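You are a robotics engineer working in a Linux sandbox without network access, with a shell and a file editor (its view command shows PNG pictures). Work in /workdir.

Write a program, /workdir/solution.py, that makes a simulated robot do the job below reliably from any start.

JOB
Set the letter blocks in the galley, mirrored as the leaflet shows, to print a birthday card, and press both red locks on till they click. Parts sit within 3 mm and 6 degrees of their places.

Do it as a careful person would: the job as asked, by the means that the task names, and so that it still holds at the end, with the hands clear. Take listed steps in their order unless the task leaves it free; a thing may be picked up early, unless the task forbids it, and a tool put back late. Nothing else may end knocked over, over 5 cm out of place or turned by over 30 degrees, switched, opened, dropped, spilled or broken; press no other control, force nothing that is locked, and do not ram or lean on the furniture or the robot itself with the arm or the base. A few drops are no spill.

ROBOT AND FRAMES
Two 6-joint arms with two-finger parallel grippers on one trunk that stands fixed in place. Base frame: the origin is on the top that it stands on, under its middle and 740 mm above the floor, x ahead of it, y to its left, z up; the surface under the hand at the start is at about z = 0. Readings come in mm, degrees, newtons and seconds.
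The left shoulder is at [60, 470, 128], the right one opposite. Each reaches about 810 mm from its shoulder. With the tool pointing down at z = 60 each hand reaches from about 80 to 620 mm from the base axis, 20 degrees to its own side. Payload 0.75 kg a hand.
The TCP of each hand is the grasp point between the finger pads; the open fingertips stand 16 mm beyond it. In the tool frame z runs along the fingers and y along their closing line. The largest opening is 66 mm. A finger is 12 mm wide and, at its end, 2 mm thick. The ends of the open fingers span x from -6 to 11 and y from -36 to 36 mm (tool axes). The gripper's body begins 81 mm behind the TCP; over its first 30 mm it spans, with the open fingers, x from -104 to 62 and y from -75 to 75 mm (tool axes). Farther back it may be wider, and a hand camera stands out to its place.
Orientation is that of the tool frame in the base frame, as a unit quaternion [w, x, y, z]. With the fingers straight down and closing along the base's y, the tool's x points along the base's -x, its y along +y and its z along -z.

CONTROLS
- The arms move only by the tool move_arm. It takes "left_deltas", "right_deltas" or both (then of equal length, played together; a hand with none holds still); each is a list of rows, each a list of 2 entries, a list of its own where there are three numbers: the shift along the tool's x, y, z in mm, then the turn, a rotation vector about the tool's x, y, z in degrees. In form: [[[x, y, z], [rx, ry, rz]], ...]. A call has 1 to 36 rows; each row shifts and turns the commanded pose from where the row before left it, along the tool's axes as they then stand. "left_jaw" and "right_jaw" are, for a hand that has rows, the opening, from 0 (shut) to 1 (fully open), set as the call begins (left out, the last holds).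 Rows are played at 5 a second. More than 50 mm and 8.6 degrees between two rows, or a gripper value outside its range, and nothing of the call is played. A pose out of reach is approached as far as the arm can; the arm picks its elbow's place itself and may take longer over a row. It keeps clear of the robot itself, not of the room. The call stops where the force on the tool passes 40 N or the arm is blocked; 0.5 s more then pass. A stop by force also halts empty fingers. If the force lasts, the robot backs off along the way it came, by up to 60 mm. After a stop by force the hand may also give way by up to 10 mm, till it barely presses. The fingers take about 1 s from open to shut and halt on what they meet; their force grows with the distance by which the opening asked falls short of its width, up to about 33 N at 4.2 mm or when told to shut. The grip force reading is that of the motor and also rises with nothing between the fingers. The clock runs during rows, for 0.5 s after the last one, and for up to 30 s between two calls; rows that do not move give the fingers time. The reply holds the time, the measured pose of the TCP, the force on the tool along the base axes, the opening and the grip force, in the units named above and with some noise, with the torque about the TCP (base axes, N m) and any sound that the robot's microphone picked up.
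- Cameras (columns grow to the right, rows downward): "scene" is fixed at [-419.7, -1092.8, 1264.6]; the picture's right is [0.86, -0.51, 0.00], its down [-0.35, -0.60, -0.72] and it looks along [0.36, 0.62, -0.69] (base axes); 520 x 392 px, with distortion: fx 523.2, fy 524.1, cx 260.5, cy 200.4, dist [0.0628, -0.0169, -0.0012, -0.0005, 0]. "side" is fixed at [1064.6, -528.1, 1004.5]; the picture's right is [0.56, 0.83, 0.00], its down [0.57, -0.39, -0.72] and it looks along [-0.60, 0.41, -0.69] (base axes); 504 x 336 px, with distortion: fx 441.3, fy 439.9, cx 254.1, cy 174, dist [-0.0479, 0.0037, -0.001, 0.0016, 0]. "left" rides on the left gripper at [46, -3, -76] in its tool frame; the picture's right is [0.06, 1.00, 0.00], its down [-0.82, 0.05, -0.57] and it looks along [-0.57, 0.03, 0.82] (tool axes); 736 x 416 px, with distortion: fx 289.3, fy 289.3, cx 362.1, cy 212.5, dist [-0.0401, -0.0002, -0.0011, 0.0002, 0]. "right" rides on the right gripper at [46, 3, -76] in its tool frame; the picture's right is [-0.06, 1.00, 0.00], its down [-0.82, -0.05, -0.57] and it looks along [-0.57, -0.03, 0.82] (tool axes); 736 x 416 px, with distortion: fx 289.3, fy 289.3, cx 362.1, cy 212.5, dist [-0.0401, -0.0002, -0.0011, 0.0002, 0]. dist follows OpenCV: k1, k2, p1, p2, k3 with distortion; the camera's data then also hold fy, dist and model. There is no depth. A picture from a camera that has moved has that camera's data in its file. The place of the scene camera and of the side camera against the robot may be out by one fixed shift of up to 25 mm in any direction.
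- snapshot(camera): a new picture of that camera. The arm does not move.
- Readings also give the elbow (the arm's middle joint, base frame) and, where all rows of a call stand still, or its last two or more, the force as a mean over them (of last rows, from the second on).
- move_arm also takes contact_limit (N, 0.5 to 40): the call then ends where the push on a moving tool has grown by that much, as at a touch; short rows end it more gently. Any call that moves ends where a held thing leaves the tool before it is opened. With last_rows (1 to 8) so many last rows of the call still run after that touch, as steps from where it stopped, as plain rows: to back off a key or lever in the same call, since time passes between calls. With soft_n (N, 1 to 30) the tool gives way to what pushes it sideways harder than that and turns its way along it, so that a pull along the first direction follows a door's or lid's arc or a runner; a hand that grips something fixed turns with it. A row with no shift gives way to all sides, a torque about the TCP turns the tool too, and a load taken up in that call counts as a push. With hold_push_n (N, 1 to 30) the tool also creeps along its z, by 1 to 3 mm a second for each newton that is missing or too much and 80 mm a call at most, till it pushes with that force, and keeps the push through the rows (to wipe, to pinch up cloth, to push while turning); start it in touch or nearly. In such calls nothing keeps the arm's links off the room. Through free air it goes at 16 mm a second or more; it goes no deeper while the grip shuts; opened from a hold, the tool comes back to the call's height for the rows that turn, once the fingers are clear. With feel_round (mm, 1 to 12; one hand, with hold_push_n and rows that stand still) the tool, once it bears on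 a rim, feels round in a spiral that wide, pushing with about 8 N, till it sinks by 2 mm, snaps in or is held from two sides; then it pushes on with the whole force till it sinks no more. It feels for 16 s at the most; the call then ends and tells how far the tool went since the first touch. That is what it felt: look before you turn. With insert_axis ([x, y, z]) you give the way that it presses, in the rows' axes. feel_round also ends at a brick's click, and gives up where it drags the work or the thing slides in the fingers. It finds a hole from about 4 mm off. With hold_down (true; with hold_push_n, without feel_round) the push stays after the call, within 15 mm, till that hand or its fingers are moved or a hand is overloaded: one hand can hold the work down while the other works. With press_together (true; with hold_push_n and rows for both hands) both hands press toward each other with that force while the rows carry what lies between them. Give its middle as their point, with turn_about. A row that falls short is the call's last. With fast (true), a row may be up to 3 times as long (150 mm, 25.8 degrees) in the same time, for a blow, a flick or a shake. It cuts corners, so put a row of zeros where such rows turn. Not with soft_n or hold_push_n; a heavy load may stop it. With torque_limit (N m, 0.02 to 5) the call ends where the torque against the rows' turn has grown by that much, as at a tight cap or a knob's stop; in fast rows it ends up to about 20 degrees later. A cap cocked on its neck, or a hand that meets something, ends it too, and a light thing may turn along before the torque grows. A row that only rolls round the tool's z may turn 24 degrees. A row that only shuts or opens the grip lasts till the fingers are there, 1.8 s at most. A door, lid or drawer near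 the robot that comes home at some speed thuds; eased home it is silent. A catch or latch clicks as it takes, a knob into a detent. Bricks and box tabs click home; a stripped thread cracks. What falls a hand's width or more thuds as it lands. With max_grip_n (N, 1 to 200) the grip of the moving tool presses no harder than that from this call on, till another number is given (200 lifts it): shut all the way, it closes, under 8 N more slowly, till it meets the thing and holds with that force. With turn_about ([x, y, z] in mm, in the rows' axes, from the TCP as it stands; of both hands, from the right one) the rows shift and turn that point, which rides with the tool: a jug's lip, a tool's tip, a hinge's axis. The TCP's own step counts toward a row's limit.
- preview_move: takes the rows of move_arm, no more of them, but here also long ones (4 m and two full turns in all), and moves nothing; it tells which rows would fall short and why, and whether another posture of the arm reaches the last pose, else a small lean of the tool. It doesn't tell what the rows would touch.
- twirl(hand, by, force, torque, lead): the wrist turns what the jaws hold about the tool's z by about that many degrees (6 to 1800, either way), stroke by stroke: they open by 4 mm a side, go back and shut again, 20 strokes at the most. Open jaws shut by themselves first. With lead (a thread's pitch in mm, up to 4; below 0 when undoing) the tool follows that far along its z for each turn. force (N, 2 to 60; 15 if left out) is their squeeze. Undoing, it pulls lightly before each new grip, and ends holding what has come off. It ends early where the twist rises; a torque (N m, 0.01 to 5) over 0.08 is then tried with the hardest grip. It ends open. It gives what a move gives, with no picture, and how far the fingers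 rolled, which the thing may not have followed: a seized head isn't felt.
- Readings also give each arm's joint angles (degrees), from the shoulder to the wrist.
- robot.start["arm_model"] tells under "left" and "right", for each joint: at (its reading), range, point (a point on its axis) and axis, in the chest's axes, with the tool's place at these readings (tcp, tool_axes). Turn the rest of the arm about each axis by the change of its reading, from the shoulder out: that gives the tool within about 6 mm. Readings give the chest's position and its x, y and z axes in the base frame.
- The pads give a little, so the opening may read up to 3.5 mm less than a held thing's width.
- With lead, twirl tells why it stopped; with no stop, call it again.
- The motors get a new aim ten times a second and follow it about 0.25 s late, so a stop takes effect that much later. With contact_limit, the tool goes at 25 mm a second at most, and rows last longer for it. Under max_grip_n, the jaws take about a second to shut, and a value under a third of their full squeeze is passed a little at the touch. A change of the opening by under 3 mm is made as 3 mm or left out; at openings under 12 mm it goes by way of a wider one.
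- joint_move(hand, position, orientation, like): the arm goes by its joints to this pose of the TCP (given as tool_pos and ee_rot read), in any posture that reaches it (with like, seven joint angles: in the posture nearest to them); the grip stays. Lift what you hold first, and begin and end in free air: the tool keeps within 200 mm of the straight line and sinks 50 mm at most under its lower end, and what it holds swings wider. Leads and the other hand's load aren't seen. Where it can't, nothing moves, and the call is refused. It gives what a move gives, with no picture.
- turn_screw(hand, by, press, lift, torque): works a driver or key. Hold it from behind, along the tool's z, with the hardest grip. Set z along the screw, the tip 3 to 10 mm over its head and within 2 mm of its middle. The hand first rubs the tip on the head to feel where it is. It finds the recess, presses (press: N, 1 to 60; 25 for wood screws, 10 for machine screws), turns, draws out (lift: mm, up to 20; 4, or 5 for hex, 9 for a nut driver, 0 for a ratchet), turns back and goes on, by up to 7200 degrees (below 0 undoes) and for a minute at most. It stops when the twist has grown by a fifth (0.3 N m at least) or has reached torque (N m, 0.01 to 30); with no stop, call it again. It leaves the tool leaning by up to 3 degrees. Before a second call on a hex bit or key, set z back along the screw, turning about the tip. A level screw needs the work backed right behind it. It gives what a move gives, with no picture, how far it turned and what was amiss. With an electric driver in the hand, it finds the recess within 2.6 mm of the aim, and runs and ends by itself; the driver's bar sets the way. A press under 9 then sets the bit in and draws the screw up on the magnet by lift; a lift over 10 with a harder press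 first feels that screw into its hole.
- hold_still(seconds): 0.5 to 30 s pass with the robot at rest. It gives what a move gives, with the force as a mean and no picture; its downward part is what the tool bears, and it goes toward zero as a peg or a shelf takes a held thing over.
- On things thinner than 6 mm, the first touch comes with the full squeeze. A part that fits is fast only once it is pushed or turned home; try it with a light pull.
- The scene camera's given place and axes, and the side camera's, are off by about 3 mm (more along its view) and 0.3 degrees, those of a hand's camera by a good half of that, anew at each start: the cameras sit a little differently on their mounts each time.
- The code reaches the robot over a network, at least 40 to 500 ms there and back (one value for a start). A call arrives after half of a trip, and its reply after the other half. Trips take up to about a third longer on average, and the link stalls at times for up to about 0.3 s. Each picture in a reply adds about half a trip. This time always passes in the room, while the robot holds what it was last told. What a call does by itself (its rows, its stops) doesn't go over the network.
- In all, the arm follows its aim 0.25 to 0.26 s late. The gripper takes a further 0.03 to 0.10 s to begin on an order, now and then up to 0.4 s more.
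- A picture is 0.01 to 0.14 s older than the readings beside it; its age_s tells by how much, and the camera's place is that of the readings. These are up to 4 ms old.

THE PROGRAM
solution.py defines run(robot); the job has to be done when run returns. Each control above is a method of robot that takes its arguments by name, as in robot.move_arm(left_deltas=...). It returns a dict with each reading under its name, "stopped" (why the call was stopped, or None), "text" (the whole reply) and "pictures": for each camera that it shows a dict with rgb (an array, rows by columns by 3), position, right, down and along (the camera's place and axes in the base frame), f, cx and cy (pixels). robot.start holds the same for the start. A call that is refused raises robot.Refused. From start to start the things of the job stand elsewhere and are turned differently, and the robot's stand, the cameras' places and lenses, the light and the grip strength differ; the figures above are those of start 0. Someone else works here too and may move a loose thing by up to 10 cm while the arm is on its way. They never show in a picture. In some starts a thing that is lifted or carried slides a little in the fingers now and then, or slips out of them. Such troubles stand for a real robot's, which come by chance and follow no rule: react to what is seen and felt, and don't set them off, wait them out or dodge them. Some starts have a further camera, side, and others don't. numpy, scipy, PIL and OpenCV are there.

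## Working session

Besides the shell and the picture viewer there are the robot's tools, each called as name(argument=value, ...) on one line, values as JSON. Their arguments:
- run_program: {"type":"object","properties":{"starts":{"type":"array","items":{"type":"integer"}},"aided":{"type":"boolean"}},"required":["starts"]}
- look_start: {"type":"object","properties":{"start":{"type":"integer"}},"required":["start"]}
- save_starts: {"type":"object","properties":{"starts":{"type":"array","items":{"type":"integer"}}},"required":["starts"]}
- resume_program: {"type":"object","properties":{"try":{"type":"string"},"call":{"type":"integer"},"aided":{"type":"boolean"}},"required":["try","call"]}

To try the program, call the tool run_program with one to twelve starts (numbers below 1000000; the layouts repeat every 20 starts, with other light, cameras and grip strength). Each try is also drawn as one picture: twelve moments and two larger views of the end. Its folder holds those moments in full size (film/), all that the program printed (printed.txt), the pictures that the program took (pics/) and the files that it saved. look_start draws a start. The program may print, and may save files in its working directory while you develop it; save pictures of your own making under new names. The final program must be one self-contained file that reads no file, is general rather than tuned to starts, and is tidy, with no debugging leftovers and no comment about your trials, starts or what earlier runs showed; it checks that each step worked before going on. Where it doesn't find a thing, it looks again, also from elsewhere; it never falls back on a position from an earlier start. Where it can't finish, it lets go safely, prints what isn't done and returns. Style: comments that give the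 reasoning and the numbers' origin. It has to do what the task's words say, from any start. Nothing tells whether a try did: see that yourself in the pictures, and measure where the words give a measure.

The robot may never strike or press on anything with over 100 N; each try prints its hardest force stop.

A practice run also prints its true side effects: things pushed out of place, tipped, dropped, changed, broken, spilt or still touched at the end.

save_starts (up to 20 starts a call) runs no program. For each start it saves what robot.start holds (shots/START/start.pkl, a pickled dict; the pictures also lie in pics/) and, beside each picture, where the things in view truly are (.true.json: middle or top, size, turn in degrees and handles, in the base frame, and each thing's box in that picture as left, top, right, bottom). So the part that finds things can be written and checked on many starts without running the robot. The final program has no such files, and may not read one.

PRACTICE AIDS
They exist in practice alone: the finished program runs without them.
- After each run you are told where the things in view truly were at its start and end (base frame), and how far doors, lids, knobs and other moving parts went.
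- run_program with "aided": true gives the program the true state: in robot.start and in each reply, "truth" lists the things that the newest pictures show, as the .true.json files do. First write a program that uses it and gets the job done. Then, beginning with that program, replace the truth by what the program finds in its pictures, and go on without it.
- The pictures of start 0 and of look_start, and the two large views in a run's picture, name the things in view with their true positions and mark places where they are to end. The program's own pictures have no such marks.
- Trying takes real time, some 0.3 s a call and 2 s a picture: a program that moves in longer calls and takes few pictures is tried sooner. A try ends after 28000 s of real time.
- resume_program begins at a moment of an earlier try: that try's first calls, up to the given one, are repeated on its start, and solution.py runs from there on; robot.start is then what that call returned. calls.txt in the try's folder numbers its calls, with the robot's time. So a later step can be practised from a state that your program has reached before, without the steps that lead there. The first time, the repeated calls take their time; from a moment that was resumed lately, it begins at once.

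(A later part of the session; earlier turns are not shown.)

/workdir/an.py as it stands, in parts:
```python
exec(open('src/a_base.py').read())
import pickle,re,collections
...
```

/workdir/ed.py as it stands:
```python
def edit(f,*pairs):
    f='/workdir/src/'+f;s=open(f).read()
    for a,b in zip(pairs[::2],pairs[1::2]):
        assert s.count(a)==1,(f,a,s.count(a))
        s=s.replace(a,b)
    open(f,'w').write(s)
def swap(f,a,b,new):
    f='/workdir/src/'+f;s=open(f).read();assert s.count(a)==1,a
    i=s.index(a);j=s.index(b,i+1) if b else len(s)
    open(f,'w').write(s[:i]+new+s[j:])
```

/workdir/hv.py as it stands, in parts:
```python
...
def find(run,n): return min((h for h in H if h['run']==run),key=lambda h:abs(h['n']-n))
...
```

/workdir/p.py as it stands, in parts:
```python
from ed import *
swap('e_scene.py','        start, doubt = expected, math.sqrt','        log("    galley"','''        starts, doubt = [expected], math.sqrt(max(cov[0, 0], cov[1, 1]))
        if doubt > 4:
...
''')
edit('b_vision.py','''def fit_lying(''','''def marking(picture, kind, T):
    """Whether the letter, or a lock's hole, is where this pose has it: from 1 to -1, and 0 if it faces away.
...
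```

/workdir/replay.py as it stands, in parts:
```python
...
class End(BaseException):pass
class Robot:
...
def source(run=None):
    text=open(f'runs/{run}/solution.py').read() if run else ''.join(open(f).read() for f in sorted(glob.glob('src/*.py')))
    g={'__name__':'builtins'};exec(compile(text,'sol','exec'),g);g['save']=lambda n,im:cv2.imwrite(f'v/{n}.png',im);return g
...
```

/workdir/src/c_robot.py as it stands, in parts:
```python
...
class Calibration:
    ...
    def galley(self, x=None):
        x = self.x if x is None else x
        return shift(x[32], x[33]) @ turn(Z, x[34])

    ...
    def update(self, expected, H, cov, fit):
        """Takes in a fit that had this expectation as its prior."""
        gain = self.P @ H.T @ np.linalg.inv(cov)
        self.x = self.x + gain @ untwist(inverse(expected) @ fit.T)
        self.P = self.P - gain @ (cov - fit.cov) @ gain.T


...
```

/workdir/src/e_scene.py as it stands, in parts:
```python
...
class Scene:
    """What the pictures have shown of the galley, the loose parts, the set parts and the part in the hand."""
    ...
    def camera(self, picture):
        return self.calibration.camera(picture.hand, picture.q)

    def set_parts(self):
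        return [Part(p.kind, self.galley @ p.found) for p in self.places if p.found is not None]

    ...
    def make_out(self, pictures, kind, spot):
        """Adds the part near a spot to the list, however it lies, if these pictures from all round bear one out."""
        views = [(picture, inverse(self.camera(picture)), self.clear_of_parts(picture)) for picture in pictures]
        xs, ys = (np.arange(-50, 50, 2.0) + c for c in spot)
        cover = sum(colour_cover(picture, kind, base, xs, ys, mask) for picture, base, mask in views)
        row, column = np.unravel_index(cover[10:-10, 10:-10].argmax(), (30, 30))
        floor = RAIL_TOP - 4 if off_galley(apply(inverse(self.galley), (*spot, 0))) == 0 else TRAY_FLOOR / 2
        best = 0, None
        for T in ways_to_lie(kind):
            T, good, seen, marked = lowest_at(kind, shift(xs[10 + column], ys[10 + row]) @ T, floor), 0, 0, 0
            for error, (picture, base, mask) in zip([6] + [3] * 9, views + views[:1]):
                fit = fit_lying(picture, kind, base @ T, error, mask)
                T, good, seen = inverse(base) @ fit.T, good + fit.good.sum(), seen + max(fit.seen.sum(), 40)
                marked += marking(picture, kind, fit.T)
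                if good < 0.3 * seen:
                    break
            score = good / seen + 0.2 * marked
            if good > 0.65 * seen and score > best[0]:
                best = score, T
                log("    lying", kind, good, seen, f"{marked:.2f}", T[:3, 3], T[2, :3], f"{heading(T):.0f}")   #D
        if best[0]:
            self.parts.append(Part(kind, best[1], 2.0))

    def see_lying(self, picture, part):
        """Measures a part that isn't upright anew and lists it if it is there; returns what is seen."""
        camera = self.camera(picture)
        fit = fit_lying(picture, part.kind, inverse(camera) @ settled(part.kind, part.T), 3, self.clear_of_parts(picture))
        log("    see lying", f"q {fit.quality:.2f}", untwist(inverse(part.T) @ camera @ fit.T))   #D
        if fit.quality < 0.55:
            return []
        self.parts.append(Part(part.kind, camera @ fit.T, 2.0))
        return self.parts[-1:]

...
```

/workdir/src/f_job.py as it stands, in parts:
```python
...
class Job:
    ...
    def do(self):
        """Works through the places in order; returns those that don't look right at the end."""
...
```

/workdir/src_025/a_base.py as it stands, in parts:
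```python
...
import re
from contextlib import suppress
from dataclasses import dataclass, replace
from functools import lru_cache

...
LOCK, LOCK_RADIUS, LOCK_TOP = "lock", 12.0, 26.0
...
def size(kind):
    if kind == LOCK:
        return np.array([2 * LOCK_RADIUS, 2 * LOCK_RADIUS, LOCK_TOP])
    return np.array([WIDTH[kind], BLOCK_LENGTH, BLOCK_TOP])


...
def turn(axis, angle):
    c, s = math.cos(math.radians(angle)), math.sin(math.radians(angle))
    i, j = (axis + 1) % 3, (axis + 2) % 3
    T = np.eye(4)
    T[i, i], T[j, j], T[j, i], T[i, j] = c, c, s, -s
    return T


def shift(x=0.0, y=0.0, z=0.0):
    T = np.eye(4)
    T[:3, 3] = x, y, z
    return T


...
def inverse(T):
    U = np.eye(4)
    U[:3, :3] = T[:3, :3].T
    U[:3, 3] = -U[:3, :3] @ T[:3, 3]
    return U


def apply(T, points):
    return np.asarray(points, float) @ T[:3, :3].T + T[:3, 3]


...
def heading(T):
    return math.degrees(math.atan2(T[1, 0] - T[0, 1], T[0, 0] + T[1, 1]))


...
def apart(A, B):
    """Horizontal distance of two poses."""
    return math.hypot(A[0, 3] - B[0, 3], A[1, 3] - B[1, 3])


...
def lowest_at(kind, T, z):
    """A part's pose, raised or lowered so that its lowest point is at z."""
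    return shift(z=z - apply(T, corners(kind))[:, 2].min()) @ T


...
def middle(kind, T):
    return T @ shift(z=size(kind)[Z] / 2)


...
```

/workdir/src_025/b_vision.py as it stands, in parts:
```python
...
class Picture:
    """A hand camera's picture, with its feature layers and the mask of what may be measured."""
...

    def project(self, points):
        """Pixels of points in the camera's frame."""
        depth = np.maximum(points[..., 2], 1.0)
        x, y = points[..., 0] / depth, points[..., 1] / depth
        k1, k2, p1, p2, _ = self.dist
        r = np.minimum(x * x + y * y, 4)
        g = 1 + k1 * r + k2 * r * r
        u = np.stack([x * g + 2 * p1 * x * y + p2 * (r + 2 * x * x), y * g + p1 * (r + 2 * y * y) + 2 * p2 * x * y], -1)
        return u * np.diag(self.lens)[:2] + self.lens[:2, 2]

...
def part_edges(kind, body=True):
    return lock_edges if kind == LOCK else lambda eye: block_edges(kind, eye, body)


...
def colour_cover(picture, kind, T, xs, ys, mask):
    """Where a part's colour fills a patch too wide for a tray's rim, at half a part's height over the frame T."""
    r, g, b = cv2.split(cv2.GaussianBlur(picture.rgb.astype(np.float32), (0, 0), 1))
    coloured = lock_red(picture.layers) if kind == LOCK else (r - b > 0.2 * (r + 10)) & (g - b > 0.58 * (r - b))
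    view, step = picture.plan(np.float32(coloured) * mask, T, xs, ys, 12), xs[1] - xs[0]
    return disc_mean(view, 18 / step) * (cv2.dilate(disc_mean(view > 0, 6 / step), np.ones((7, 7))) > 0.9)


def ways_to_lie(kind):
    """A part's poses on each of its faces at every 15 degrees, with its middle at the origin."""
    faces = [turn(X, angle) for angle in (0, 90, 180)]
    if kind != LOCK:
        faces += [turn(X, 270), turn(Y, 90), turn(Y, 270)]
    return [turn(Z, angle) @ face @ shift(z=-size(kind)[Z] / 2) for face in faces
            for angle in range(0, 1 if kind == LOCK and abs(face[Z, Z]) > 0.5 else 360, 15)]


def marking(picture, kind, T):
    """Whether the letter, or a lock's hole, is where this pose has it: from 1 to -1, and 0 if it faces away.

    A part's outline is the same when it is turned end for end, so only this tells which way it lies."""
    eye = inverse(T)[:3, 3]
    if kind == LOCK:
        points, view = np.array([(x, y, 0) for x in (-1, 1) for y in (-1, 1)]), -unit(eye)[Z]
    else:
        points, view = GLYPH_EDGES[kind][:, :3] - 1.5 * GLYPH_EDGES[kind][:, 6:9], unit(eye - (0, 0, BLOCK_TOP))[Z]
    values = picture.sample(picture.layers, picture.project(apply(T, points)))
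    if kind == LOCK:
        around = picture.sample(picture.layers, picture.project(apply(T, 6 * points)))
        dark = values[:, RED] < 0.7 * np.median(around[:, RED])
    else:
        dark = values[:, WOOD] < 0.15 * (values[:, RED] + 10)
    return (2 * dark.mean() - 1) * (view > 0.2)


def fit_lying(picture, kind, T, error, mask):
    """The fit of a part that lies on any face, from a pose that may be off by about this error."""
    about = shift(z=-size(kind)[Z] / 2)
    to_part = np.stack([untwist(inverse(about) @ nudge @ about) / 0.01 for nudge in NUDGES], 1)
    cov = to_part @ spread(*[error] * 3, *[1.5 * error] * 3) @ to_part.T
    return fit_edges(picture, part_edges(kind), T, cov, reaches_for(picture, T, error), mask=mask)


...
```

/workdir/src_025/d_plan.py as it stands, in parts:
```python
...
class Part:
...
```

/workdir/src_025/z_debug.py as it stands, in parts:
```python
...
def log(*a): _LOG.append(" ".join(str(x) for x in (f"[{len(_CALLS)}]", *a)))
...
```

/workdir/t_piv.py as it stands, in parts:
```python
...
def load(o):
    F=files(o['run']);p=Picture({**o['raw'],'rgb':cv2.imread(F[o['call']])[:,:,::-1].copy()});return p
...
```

```bash
cd /workdir && python3 - <<'EOF'
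from ed import *
swap('b_vision.py','def ways_to_lie(kind):','def marking(','''def ways_to_lie(kind, propped):
    """A part's poses with its middle at the origin: on each of its faces, or else propped up on a rail or a rim."""
    rolls = [roll for roll in range(0, 181 if kind == LOCK else 360, 30) if (roll % 90 > 0) == propped]
    rests = [turn(X, roll) for roll in rolls]
    if kind != LOCK:
        rests += [turn(Y, roll) for roll in rolls if roll % 180] + [turn(X, 90) @ turn(Z, roll) for roll in rolls if propped]
    return [turn(Z, angle) @ rest @ shift(z=-size(kind)[Z] / 2) for rest in rests
            for angle in range(0, 1 if kind == LOCK and abs(rest[Z, Z]) > 0.99 else 360, 15)]


''')
swap('e_scene.py','        best = 0, None\n        for T in ways_to_lie','    def see_lying(','''
        def tried(T):
            T, good, seen, marked = lowest_at(kind, shift(xs[10 + column], ys[10 + row]) @ T, floor), 0, 0, 0
            for error, (picture, base, mask) in zip([6] + [3] * 9, views + views[:1]):
                fit = fit_lying(picture, kind, base @ T, error, mask)
                T, good, seen = inverse(base) @ fit.T, good + fit.good.sum(), seen + max(fit.seen.sum(), 40)
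                marked += marking(picture, kind, fit.T)
                if good < 0.3 * seen:
                    break
            return good / seen, marked, T
        finds = []
        for propped in (False, True):
            finds += [find for find in map(tried, ways_to_lie(kind, propped)) if find[0] > 0.6]
            if any(share > 0.75 and marked > -0.5 for share, marked, _ in finds):
                break
        if finds:
            share, marked, T = max(finds, key=lambda find: find[0] + 0.2 * find[1])
            log("    lying", kind, propped, f"{share:.2f} {marked:.2f}", middle(kind, T)[:3, 3], T[2, :3], f"{heading(T):.0f}")   #D
            self.parts = [p for p in self.parts if p.kind != kind or apart(p.T, T) > 25] + [Part(kind, T, 2.0)]

''')
EOF
cat > t_make.py <<'EOF'
from replay import *
import time
new=source();new['log']=lambda *a:print('     new',*a)
run,most=sys.argv[1],int(sys.argv[2]);g=source(run);g['log']=lambda *a:0
old=g['Scene'].make_out;n=[0]
def mo(self,pictures,kind,spot):
    parts=list(self.parts);t=time.time();new['Scene'].make_out(self,pictures,kind,spot);t=time.time()-t;self.parts=list(parts)
    old(self,pictures,kind,spot);p=self.parts[-1]
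    print(run[-3:],len(g['_CALLS']),kind,spot,f'{t:.0f}s','old',(g['middle'](kind,p.T)[:3,3],p.T[2,:3]) if p not in parts else None,flush=True);n[0]+=1
    if n[0]>=most:raise End('enough')
g['Scene'].make_out=mo
F=g['_F']
r=Robot(run);job=g['Job'](g['_Spy'](r))
try:job.do()
except (End,g['Impasse']) as e:print(e)
EOF
export OMP_NUM_THREADS=1; (timeout 560 python3 t_make.py 029_start213 3 > /tmp/a.txt 2>&1 &  timeout 560 python3 t_make.py 029_start215 4 > /tmp/b.txt 2>&1; wait); cat /tmp/a.txt /tmp/b.txt | cut -c1-170
```

```text
213 201 P [322.11   0.82] 5s old None
213 296 P [330.98  21.95] 6s old None
213 340 P [320.87  -1.19] 4s old None
enough
215 336 B [262.82   3.77] 7s old None
215 349 B [409.91 174.37] 5s old None
215 367 B [ 214.48 -171.46] 5s old None
215 382 B [231.48 169.54] 5s old None
enough
```

```bash
cd /workdir && cat > collect_make.py <<'EOF'
from replay import *
run=sys.argv[1];g=source(run);g['log']=lambda *a:0
old=g['Scene'].make_out;out=[];oldP=g['Picture'].__init__
def pi(self,d):self.raw=d;oldP(self,d)
g['Picture'].__init__=pi
def mo(self,pictures,kind,spot):
    parts=list(self.parts)
    o=dict(run=run,call=len(g['_CALLS']),kind=kind,spot=spot,galley=self.galley.copy(),parts=[(p.kind,p.T.copy()) for p in self.parts+self.set_parts()],views=[(dict(p.raw),self.camera(p),p.free.copy()) for p in pictures])
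    old(self,pictures,kind,spot);p=self.parts[-1];o['old']=p.T.copy() if p not in parts else None;out.append(o)
    if len(out)>=6:raise End('enough')
g['Scene'].make_out=mo
r=Robot(run);job=g['Job'](g['_Spy'](r))
try:job.do()
except (End,g['Impasse']) as e:pass
os.makedirs('make',exist_ok=True);pickle.dump(out,open(f'make/{run}.pkl','wb'));print(run,[(o['call'],o['kind'],o['old'] is not None) for o in out])
EOF
ls -d runs/029* | sed 's,runs/,,' > /tmp/rl; (OMP_NUM_THREADS=1 timeout 570 xargs -a /tmp/rl -n 1 -P 2 python3 collect_make.py) 2>&1 | tail -20
```

```text
029_start200 [(296, 'B', True)]
029_start201 [(323, 'Y', False), (336, 'Y', False), (535, 'H', False), (1012, 'lock', True), (1108, 'lock', True)]
029_start204 [(117, 'H', True), (245, 'P', True)]
029_start208 [(145, 'A', False), (158, 'A', False), (171, 'A', False), (186, 'A', True)]
029_start206 [(364, 'P', False), (391, 'P', True), (954, 'lock', True), (1043, 'lock', True)]
029_start210 [(107, 'H', True)]
029_start215 [(336, 'B', False), (349, 'B', False), (367, 'B', False), (382, 'B', False), (395, 'B', False), (408, 'B', False)]
029_start213 [(201, 'P', False), (296, 'P', False), (340, 'P', False), (471, 'P', False), (551, 'P', False), (582, 'P', False)]
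```

```bash
cd /workdir && cat > t_make2.py <<'EOF'
from replay import *
import time
g=source();globals().update({k:v for k,v in g.items() if not k.startswith('__') and k!='run'})
def cases(sel=None):
    for f in sorted(glob.glob('make/*.pkl')):
        for o in pickle.load(open(f,'rb')):
            if sel and f"{o['run'][-3:]}@{o['call']}" not in sel:continue
            S=Scene(None);S.galley=o['galley'];S.parts=[Part(k,T) for k,T in o['parts']];P=[]
            for raw,cam,free in o['views']:
                p=Picture(raw);p.free=free;p.cam=cam;P.append(p)
            S.camera=lambda p:p.cam
            yield o,S,P
if __name__=='__main__':
    rows=[];g['log']=lambda *a:print('     ',*a)
    for o,S,P in cases(sys.argv[1:]):
        before=list(S.parts);t=time.time();S.make_out(P,o['kind'],o['spot']);p=S.parts[-1] if S.parts and S.parts[-1] not in before else None
        print(o['run'][-3:],o['call'],o['kind'],f'{time.time()-t:.0f}s','old',None if o['old'] is None else (middle(o['kind'],o['old'])[:3,3],o['old'][2,:3]),flush=True)
        ims=[]
        for q in P:
            im=q.rgb[:,:,::-1].copy();c=q.project(apply(inverse(q.cam),(*o['spot'],15)))
            im=cv2.resize(im,None,fx=2,fy=2)
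            if p:
                T=inverse(q.cam)@p.T;e=part_edges(p.kind)(inverse(T)[:3,3])
                for u in q.project(apply(T,e[:,:3]))[::2]:cv2.circle(im,tuple(int(v) for v in u*2+.5),1,(0,255,0),-1)
            ims.append(cv2.getRectSubPix(im,(260,260),tuple(float(v) for v in 2*c)))
        while len(ims)<4:ims.append(0*ims[0])
        rows.append(np.hstack(ims))
    cv2.imwrite('v/p.png',np.vstack(rows[:5]))
EOF
sed -i 's/if find\[0\] > 0.6\]/if find[0] > 0.3]/' src/e_scene.py; python3 t_make2.py 213@201 213@296 215@336 215@349
```

```text
      leaflet 400 0.0 0.5 -10000.0 10000.0 20000.0 0
213 201 P 5s old None
      leaflet 400 0.0 0.5 -10000.0 10000.0 20000.0 0
213 296 P 5s old None
      leaflet 400 0.0 0.5 -10000.0 10000.0 20000.0 0
          lying B True 0.51 0.00 [257.39  14.48  21.49] [ 0.86  0.02 -0.51] -88
215 336 B 6s old None
      leaflet 400 0.0 0.5 -10000.0 10000.0 20000.0 0
215 349 B 5s old None
```

View /workdir/v/p.png

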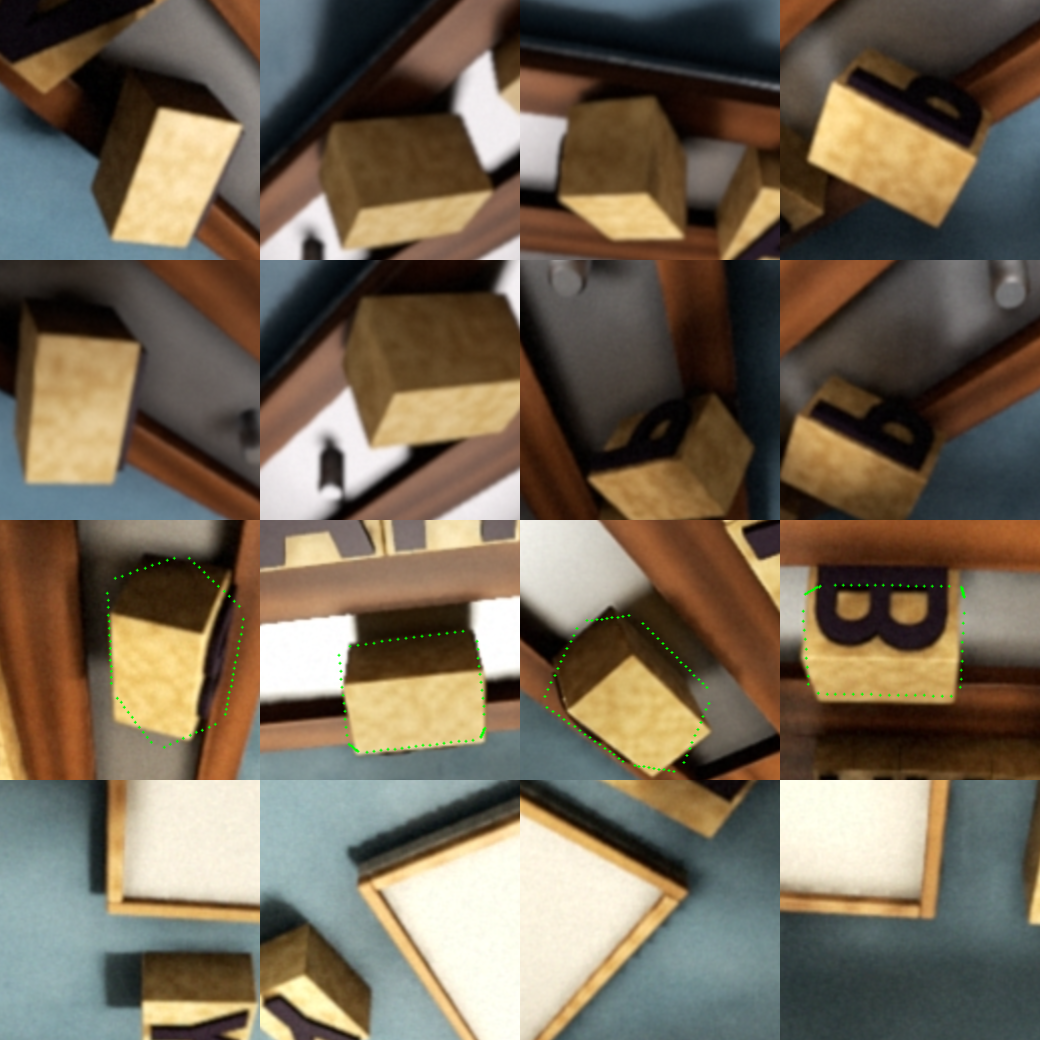

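```bash
cd /workdir && python3 - <<'EOF'
from ed import *
edit('a_base.py','from contextlib import suppress\n','from contextlib import suppress\nfrom copy import copy\n')
edit('b_vision.py','''    def project(self, points):
''','''    def for_outline(self, kind):
        """For a block, a copy with the galley's redder wood greyed out: a rail looks woodier than a block's shaded side."""
        if kind == LOCK:
            return self
        r, g, b = cv2.split(self.rgb.astype(np.float32))
        redder = np.clip((0.58 - (g - b) / np.maximum(r - b, 1)) / 0.16, 0, 1)      # a rail has 0.35, a block 0.65
        other = copy(self)
        other.rgb = np.uint8(cv2.merge([r, g, b + redder * np.maximum(r - b, 0)]))
        return other

    def project(self, points):
''')
edit('e_scene.py','''        cover = sum(colour_cover(picture, kind, base, xs, ys, mask) for picture, base, mask in views)
''','''        cover = sum(colour_cover(picture, kind, base, xs, ys, mask) for picture, base, mask in views)
        views = [(picture.for_outline(kind), base, mask) for picture, base, mask in views]
''')
EOF
python3 t_make2.py 213@201 213@296 213@340 215@336 215@349 | grep -v leaflet
```

```text
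213 201 P 5s old None
213 296 P 5s old None
213 340 P 5s old None
          lying B True 0.41 1.11 [253.43  14.94  22.08] [0.6  0.04 0.8 ] -87
215 336 B 8s old None
215 349 B 5s old None
```

View /workdir/v/p.png

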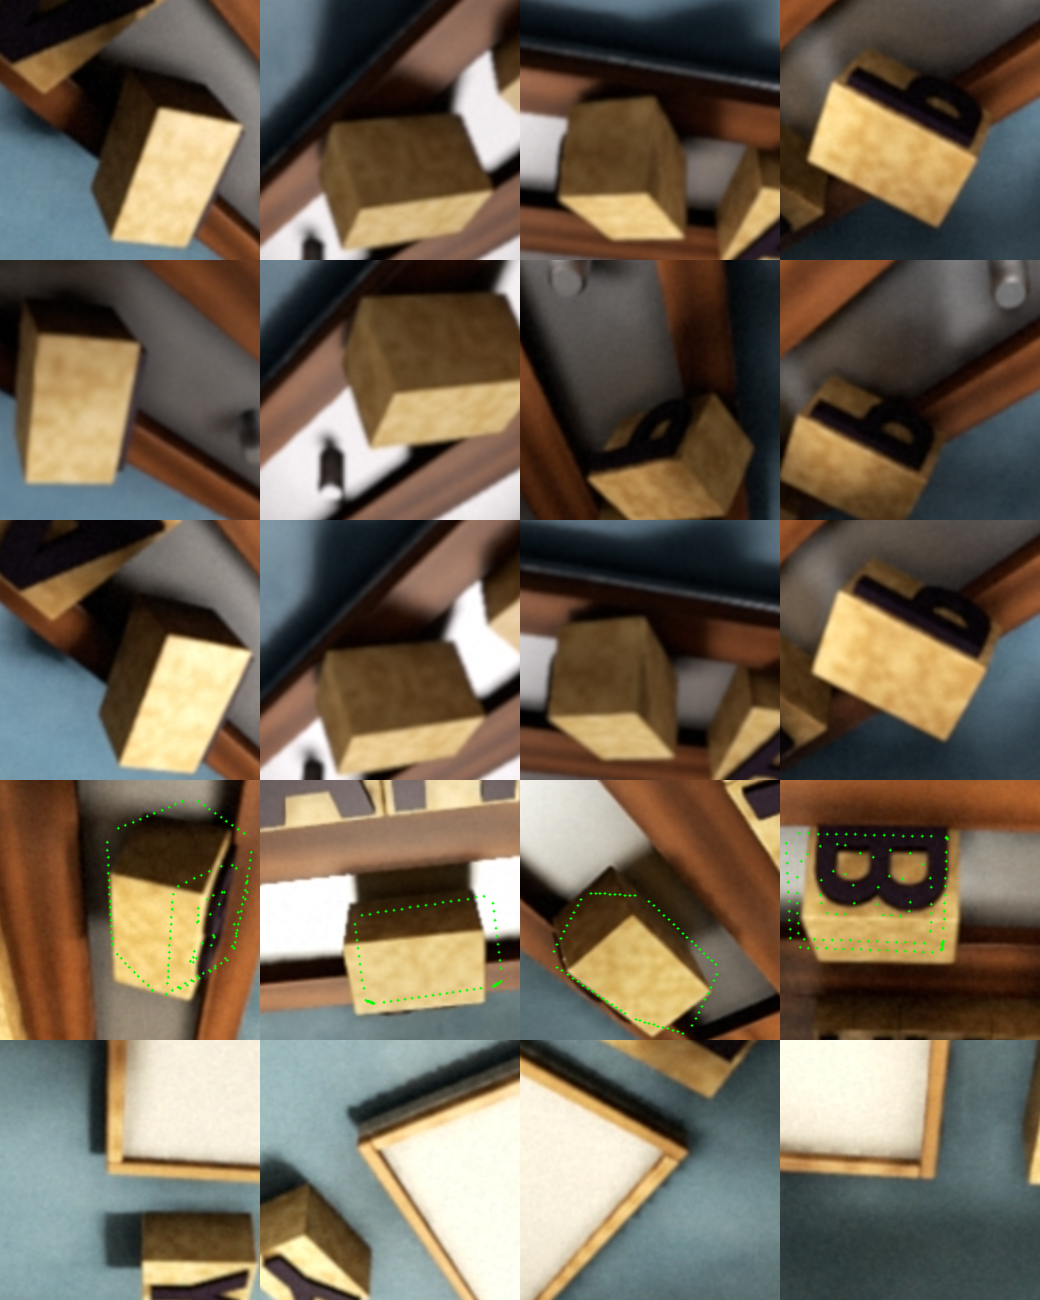

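```bash
cd /workdir && ls && wc -l src/* && for f in a_base b_vision c_robot d_plan e_scene f_job; do echo "== $f"; diff src_025/$f.py src/$f.py | wc -l; done
```

```text
all.pkl
an.py
an2.py
an3.py
brief.sh
build.py
cam.py
camerr.py
collect.py
collect_held.py
collect_held2.py
collect_look.py
collect_make.py
crop.py
data.py
ed.py
eng.py
fing.py
fr.py
fr2.py
gal.pkl
galcal.py
glyph0.py
glyph1.py
glyphs.pkl
glyphs0.py
held2
heldA.pkl
heldB.pkl
heldlock.pkl
heldref.pkl
hv.py
kin.py
kinerr.py
leaf.py
lg.py
lookA.pkl
lookB.pkl
looklock.pkl
lv.py
make
mkpress.py
p.py
p2.py
p3.py
pecks.py
pic.py
pics
pins.py
pr.py
probe.py
probe2.py
replay.py
runs
shots
solution.py
src
src_014
src_015
src_024
src_025
st.py
start0
t_d1.py
t_d2.py
t_d3.py
t_dbg.py
t_det.py
t_exp.py
t_held.py
t_held2.py
t_lock.py
t_make.py
t_make2.py
t_mem.py
t_piv.py
t_plan.py
t_plan2.py
t_plan3.py
tp.py
tr.py
trace.py
up.py
v
z_fault.py
   248 src/a_base.py
   503 src/b_vision.py
   279 src/c_robot.py
   211 src/d_plan.py
   258 src/e_scene.py
   564 src/f_job.py
    30 src/z_debug.py
  2093 total
== a_base
2
== b_vision
28
== c_robot
31
== d_plan
0
== e_scene
53
== f_job
63
```

```bash
cd /workdir && cat src/e_scene.py
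```

```text
# ---------------------------------------------------------------------------------------------- what is where

class Scene:
    """What the pictures have shown of the galley, the loose parts, the set parts and the part in the hand."""

    def __init__(self, calibration):
        self.calibration = calibration
        self.places = list_places()
        self.parts = []
        self.galley = np.eye(4)     # as last seen, by the arm that saw it: better nearby than the filter's estimate
        self.galley_lost = False
        self.held = None            # a Part whose pose is in the tool's frame
        self.leaflet = Leaflet(400)         # until it is seen, taken to stand right behind the galley
        self.free_spots = np.zeros((0, 2))

    def camera(self, picture):
        return self.calibration.camera(picture.hand, picture.q)

    def set_parts(self):
        return [Part(p.kind, self.galley @ p.found) for p in self.places if p.found is not None]

    def line(self, place):
        return [p for p in self.places if p.T[Y, 3] == place.T[Y, 3]]

    def unset(self, places):
        """Counts the parts at these places as loose again, and those after them: they have to make room."""
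        for place in self.places:
            if place.found is not None and (place in places or place.before and place.before.found is None):
                log("NOT SET", place.name)   #D
                self.parts.append(Part(place.kind, self.galley @ place.found))
                place.found = None

    def in_the_way(self):
        """The loose parts in or on the galley, from its open end on."""
        local = {part: (inverse(self.galley) @ middle(part.kind, part.T))[:2, 3] for part in self.parts}
        return sorted((part for part, xy in local.items() if off_galley(xy) == 0), key=lambda part: local[part][X])

    def clear_of_hand(self, picture):
        mask = picture.free.copy()
        if self.held:
            T = inverse(self.calibration.mount(picture.hand)) @ self.held.T
            picture.hide(mask, apply(T, corners(self.held.kind)), 4)
        return mask

    def landmarks(self, picture, T, mask):
        """The edges to fit the galley by, given its pose in the camera's frame: those that no part hides.

        From as low as a part is set, few of them are left. Then the letters of a finished line stand in."""
        bare = mask.copy()
        for place in self.places:
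            if place.found is not None:
                picture.hide(bare, apply(T @ place.found, corners(place.kind)), 4)
        pixels = picture.project(apply(T, GALLEY_EDGES[:, :3]))
        edges = [GALLEY_EDGES[picture.sample(bare, pixels) == picture.sample(mask, pixels)]]
        for place in self.places:
            if self.held and place.kind != LOCK and all(p.done for p in self.line(place) if p.kind != LOCK):
                block = at_height(level(place.found), FLOOR)
                rows = block_edges(place.kind, inverse(T @ block)[:3, 3], body=False)[::4]
                edges.append(np.c_[apply(block, rows[:, :3]), rows[:, 3:6] @ block[:3, :3].T,
                                   rows[:, 6:9] @ block[:3, :3].T, rows[:, 9]])
        return np.vstack(edges)

    def fit_galley(self, picture):
        """Fits the galley where it is expected and, if the picture bears that out, learns from it."""
        expected, H, cov = self.calibration.expect(picture.hand, picture.q)
        starts, doubt = [expected], math.sqrt(max(cov[0, 0], cov[1, 1]))
        if doubt > 4:
            angles = np.arange(-12, 13, 2) if cov[5, 5] > 4 else np.arange(-4, 5, 2)
            starts.append(expected @ search_galley([picture], [inverse(expected)], (0, 0), min(3 * doubt, 45), angles, 2)[0][1])
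        reaches = [10, 7, 5, 3, 2] if doubt > 4 else [8, 5, 3, 2] if doubt > 1 else [4, 3, 2]
        mask = self.clear_of_hand(picture)
        fit = max((fit_edges(picture, lambda _: edges, expected, cov, reaches, start, mask)
                   for start in starts for edges in [self.landmarks(picture, start, mask)]), key=lambda fit: fit.good.sum())
        # The long edges fit anywhere along the rails: the cross edges in view have to agree by themselves.
        ends = fit.seen & (abs(fit.edges[:, Y + 3]) > 0.5)
        ok = (fit.seen.sum() >= 35 and fit.quality > (0.8 if doubt > 10 else 0.7)
              and (ends.sum() < 10 or fit.good[ends].mean() > 0.45))
        log("    galley", picture.hand, f"doubt {doubt:.1f} q {fit.quality:.2f} n {fit.seen.sum()} ends {fit.good[ends].sum()}/{ends.sum()}", ok, untwist(inverse(expected) @ fit.T))   #D
        if not ok:
            return None
        self.calibration.update(expected, H, cov, fit)
        self.galley = self.camera(picture) @ fit.T
        return fit

    def find_galley(self, pictures):
        """Searches the middle of the table for the galley; tells whether it is found."""
        guesses = []
        for _, T in search_galley(pictures, [self.camera(p) for p in pictures], (290, 0), 190, range(0, 360, 5), 3):
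            if len(guesses) < 3 and all(abs(heading(inverse(T) @ other)) > 25 for other in guesses):
                guesses.append(T)
        before, best = (self.calibration.x, self.calibration.P), (0, None)
        for guess in guesses:
            self.calibration.x, self.calibration.P = (a.copy() for a in before)
            self.calibration.place_galley(guess)
            fits = [f for f in map(self.fit_galley, self.fullest_first(pictures)) if f]
            on_ends = sum(f.good[abs(f.edges[:, Y + 3]) > 0.5].sum() for f in fits)
            score = sum(f.good.sum() for f in fits) if on_ends >= 40 else 0
            log("  galley guess", guess[:2, 3], heading(guess), score, on_ends)   #D
            if score > best[0]:
                best = score, (self.calibration.x, self.calibration.P)
            if len(fits) == len(pictures) and score:
                break
        self.calibration.x, self.calibration.P = best[1] or before
        self.galley = self.calibration.galley()
        self.galley_lost = best[0] == 0
        return not self.galley_lost

    def fullest_first(self, pictures):
        """Those pictures that should show the galley, by how much of it."""
        def in_view(picture):
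            points = apply(inverse(self.camera(picture)) @ self.calibration.galley(), GALLEY_EDGES[:, :3])
            return np.sum(picture.sample(picture.free, picture.project(points)) * (points[:, 2] > 20))
        return sorted((p for p in pictures if in_view(p) > 100), key=in_view, reverse=True)

    def look_for_parts(self, picture, centre, x_span, y_span):
        """Brings the list of loose parts up to date within a window round centre."""
        camera, mask = self.camera(picture), self.clear_of_hand(picture)
        window = inverse(camera) @ shift(*centre)
        height = camera[2, 3]
        seen = []
        for kind, fit, score in search_parts(picture, window, x_span, y_span, spread(3, 3, 4, 0.6, 0.6, 6), mask):
            T = camera @ fit.T
            on_leaflet = self.leaflet.clearance([camera[:3, 3], T[:3, 3]]) < 0      # it has pictures of the parts
            if not on_leaflet and all(apart(T, other.T) > 15 for other in self.set_parts()):
                seen.append(Part(kind, T, score - height / 1000))           # a near look counts for more
        for part in seen:
            rivals = [p for p in self.parts if apart(p.T, part.T) < 16]
            if all(p.score < part.score or (p.kind == part.kind and height < 200) for p in rivals):
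                self.parts = [p for p in self.parts if p not in rivals] + [part]
        return seen

    def clear_of_parts(self, picture):
        mask = picture.free.copy()
        for part in self.parts + self.set_parts():
            picture.hide(mask, apply(inverse(self.camera(picture)) @ part.T, corners(part.kind)), 5)
        return mask

    def odd_spots(self, picture, kind):
        """Patches with the colour and the size of a kind of part, seen whole, that no known part accounts for."""
        camera, step = self.camera(picture), 2
        span = np.arange(-camera[Z, 3], camera[Z, 3], step)
        xs, ys = camera[X, 3] + span, camera[Y, 3] + span
        cover = colour_cover(picture, kind, inverse(camera), xs, ys, self.clear_of_parts(picture))
        _, labels, stats, middles = cv2.connectedComponentsWithStats(np.uint8(cover > 0.25))
        in_view = cv2.erode(picture.plan(picture.free, inverse(camera), xs, ys, 12), np.ones((7, 7)), borderValue=0)
        likely = stats[:, cv2.CC_STAT_AREA] * step ** 2 < 2500      # a block's top and two sides cover 2300 square mm
        likely[labels[in_view == 0]] = False
        return [spot for spot in middles[likely] * step + (xs[0], ys[0])
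                if spot[X] > 60 and self.leaflet.clearance([camera[:3, 3], (*spot, 0)]) > 0]

    def make_out(self, pictures, kind, spot):
        """Adds the part near a spot to the list, however it lies, if these pictures from all round bear one out."""
        views = [(picture, inverse(self.camera(picture)), self.clear_of_parts(picture)) for picture in pictures]
        xs, ys = (np.arange(-50, 50, 2.0) + c for c in spot)
        cover = sum(colour_cover(picture, kind, base, xs, ys, mask) for picture, base, mask in views)
        views = [(picture.for_outline(kind), base, mask) for picture, base, mask in views]
        row, column = np.unravel_index(cover[10:-10, 10:-10].argmax(), (30, 30))
        floor = RAIL_TOP - 4 if off_galley(apply(inverse(self.galley), (*spot, 0))) == 0 else TRAY_FLOOR / 2

        def tried(T):
            T, good, seen, marked = lowest_at(kind, shift(xs[10 + column], ys[10 + row]) @ T, floor), 0, 0, 0
            for error, (picture, base, mask) in zip([6] + [3] * 9, views + views[:1]):
                fit = fit_lying(picture, kind, base @ T, error, mask)
                T, good, seen = inverse(base) @ fit.T, good + fit.good.sum(), seen + max(fit.seen.sum(), 40)
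                marked += marking(picture, kind, fit.T)
                if good < 0.3 * seen:
                    break
            return good / seen, marked, T
        finds = []
        for propped in (False, True):
            finds += [find for find in map(tried, ways_to_lie(kind, propped)) if find[0] > 0.3]
            if any(share > 0.75 and marked > -0.5 for share, marked, _ in finds):
                break
        if finds:
            share, marked, T = max(finds, key=lambda find: find[0] + 0.2 * find[1])
            log("    lying", kind, propped, f"{share:.2f} {marked:.2f}", middle(kind, T)[:3, 3], T[2, :3], f"{heading(T):.0f}")   #D
            self.parts = [p for p in self.parts if p.kind != kind or apart(p.T, T) > 25] + [Part(kind, T, 2.0)]

    def see_lying(self, picture, part):
        """Measures a part that isn't upright anew and lists it if it is there; returns what is seen."""
        camera = self.camera(picture)
        fit = fit_lying(picture, part.kind, inverse(camera) @ settled(part.kind, part.T), 3, self.clear_of_parts(picture))
        log("    see lying", f"q {fit.quality:.2f}", untwist(inverse(part.T) @ camera @ fit.T))   #D
        if fit.quality < 0.55:
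            return []
        self.parts.append(Part(part.kind, camera @ fit.T, 2.0))
        return self.parts[-1:]

    def see_held(self, picture, just_taken=False):
        """Checks how the part lies in the hand; tells whether it is made out.

        It may slide and turn between the pads, but they keep it centred and square. The gripper's shadow wipes
        out up to half of its edges, so it counts as unmoved unless another pose is borne out clearly better."""
        kind, mount = self.held.kind, self.calibration.mount(picture.hand)
        prior, everywhere = inverse(mount) @ self.held.T, np.ones_like(picture.free)
        among_others = (self.camera(picture) @ prior)[2, 3] < FLOOR + BLOCK_TOP      # which then hide its foot
        model = part_edges(kind, body=not among_others)
        pads = inverse(self.held.T) @ shift(*PAD)
        to_part = np.stack([untwist(pads @ nudge @ inverse(pads)) / 0.01 for nudge in NUDGES], 1)
        sideways = 1.5 if just_taken else 0.2

        def fitted(slide, turning, x=0, z=0, angle=0, reaches=(8, 5, 3, 2)):
            guess = inverse(mount) @ shift(x, 0, z) @ shift(*PAD) @ turn(Y, angle) @ shift(*-PAD) @ self.held.T
            cov = to_part @ spread(slide, sideways, slide, sideways / 3, turning, sideways / 3) @ to_part.T
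            return fit_edges(picture, model, guess, cov, reaches, mask=everywhere)
        still, moved = fitted(0.15, 0.2, reaches=(2, 2)), fitted(2.5, 1 if kind == LOCK else 3)
        if kind == LOCK and not just_taken:
            # A lock that bears on its pin swivels, which looks much like a slide towards the camera, but is likelier.
            swivels = {angle: fitted(0.5, 6, angle=angle) for angle in range(-40, 41, 10)}
            other = swivels[max(swivels, key=lambda angle: swivels[angle].quality - abs(angle) / 500)]
            moved = other if other.quality > moved.quality - 0.05 else moved
        elif kind != LOCK and max(still.quality, moved.quality) < 0.55:
            other = max((fitted(2.5, 5, x, z, angle) for x in (-4, 0, 4) for z in (0, 6) for angle in range(-30, 31, 15)),
                        key=lambda fit: fit.quality)
            moved = other if other.quality > moved.quality + 0.15 else moved
        fit = moved if just_taken or moved.quality > still.quality + 0.15 else still
        log("    held", f"q {still.quality:.2f} {moved.quality:.2f}", untwist(inverse(prior) @ moved.T), "MOVED" if fit is moved and not just_taken else "")   #D
        if fit is moved and fit.quality > 0.45:
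            self.held.T = mount @ fit.T
        return fit.quality > 0.3

    def see_set(self, picture, place):
        """Measures the part at a place anew; tells whether it is seen about where it was."""
        galley = inverse(self.camera(picture)) @ self.galley
        prior = galley @ at_height(level(place.found), FLOOR)
        cov = spread(2, 2, 2.5, 0.5, 0.5, 1) if place.kind == LOCK else spread(2, 1.5, 1.5, 1.5, 1.5, 3)
        fit = fit_edges(picture, part_edges(place.kind, body=False), prior, cov, reaches_for(picture, prior, 3),
                        mask=self.clear_of_hand(picture))
        log("    set", place.name, f"q {fit.quality:.2f} seen {fit.seen.mean():.2f}", untwist(inverse(galley @ place.T) @ fit.T))   #D
        if fit.quality < 0.65 or fit.seen.mean() < 0.6:
            return False
        place.found = inverse(galley) @ fit.T
        return True

    def find_free_spots(self, pictures):
        """Lists spots in the middle with room for a part: where the table has the colour that it has round the galley."""
        step = 4
        xs, ys = np.arange(40, 480, step), np.arange(-260, 260, step)
        colours = []
        for picture in pictures:
            T = inverse(self.camera(picture))
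            rgb = picture.plan(cv2.GaussianBlur(picture.rgb.astype(np.float32), (0, 0), 1.5), T, xs, ys, 0)
            hue = (rgb[..., 2] - rgb[..., 0]) / (rgb[..., 2] + rgb[..., 0] + 20)
            colours.append(np.where(picture.plan(picture.free, T, xs, ys, 0) > 0, hue, np.nan))
        hue = np.ma.median(np.ma.masked_invalid(colours), 0).filled(np.nan)
        x, y = np.meshgrid(xs, ys)
        local = apply(inverse(self.calibration.galley()), np.stack([x, y, 0 * x], -1))
        outside = off_galley(local)
        table = np.nanmedian(hue[(outside > 8) & (outside < 20)])
        bare = np.uint8((abs(hue - table) < max(0.06, 0.55 * abs(table))) & (outside > 0))
        room = cv2.distanceTransform(cv2.medianBlur(bare, 3), cv2.DIST_L2, 5) * step
        # A block's half diagonal is 22 mm; the rest is for the fingers and the error of this map.
        off_leaflet = self.leaflet.clearance(np.stack([x, y, 0 * x], -1)[..., None, :])
        rows, columns = np.nonzero((room > 34) & (off_leaflet > 40) & (x >= 110) & (abs(y) < 200))
        spots = np.c_[xs[columns], ys[rows]]
        self.free_spots = spots[peaks(np.minimum(room[rows, columns], 45) - abs(spots[:, 1]) / 100, spots, 0, 22)]
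```

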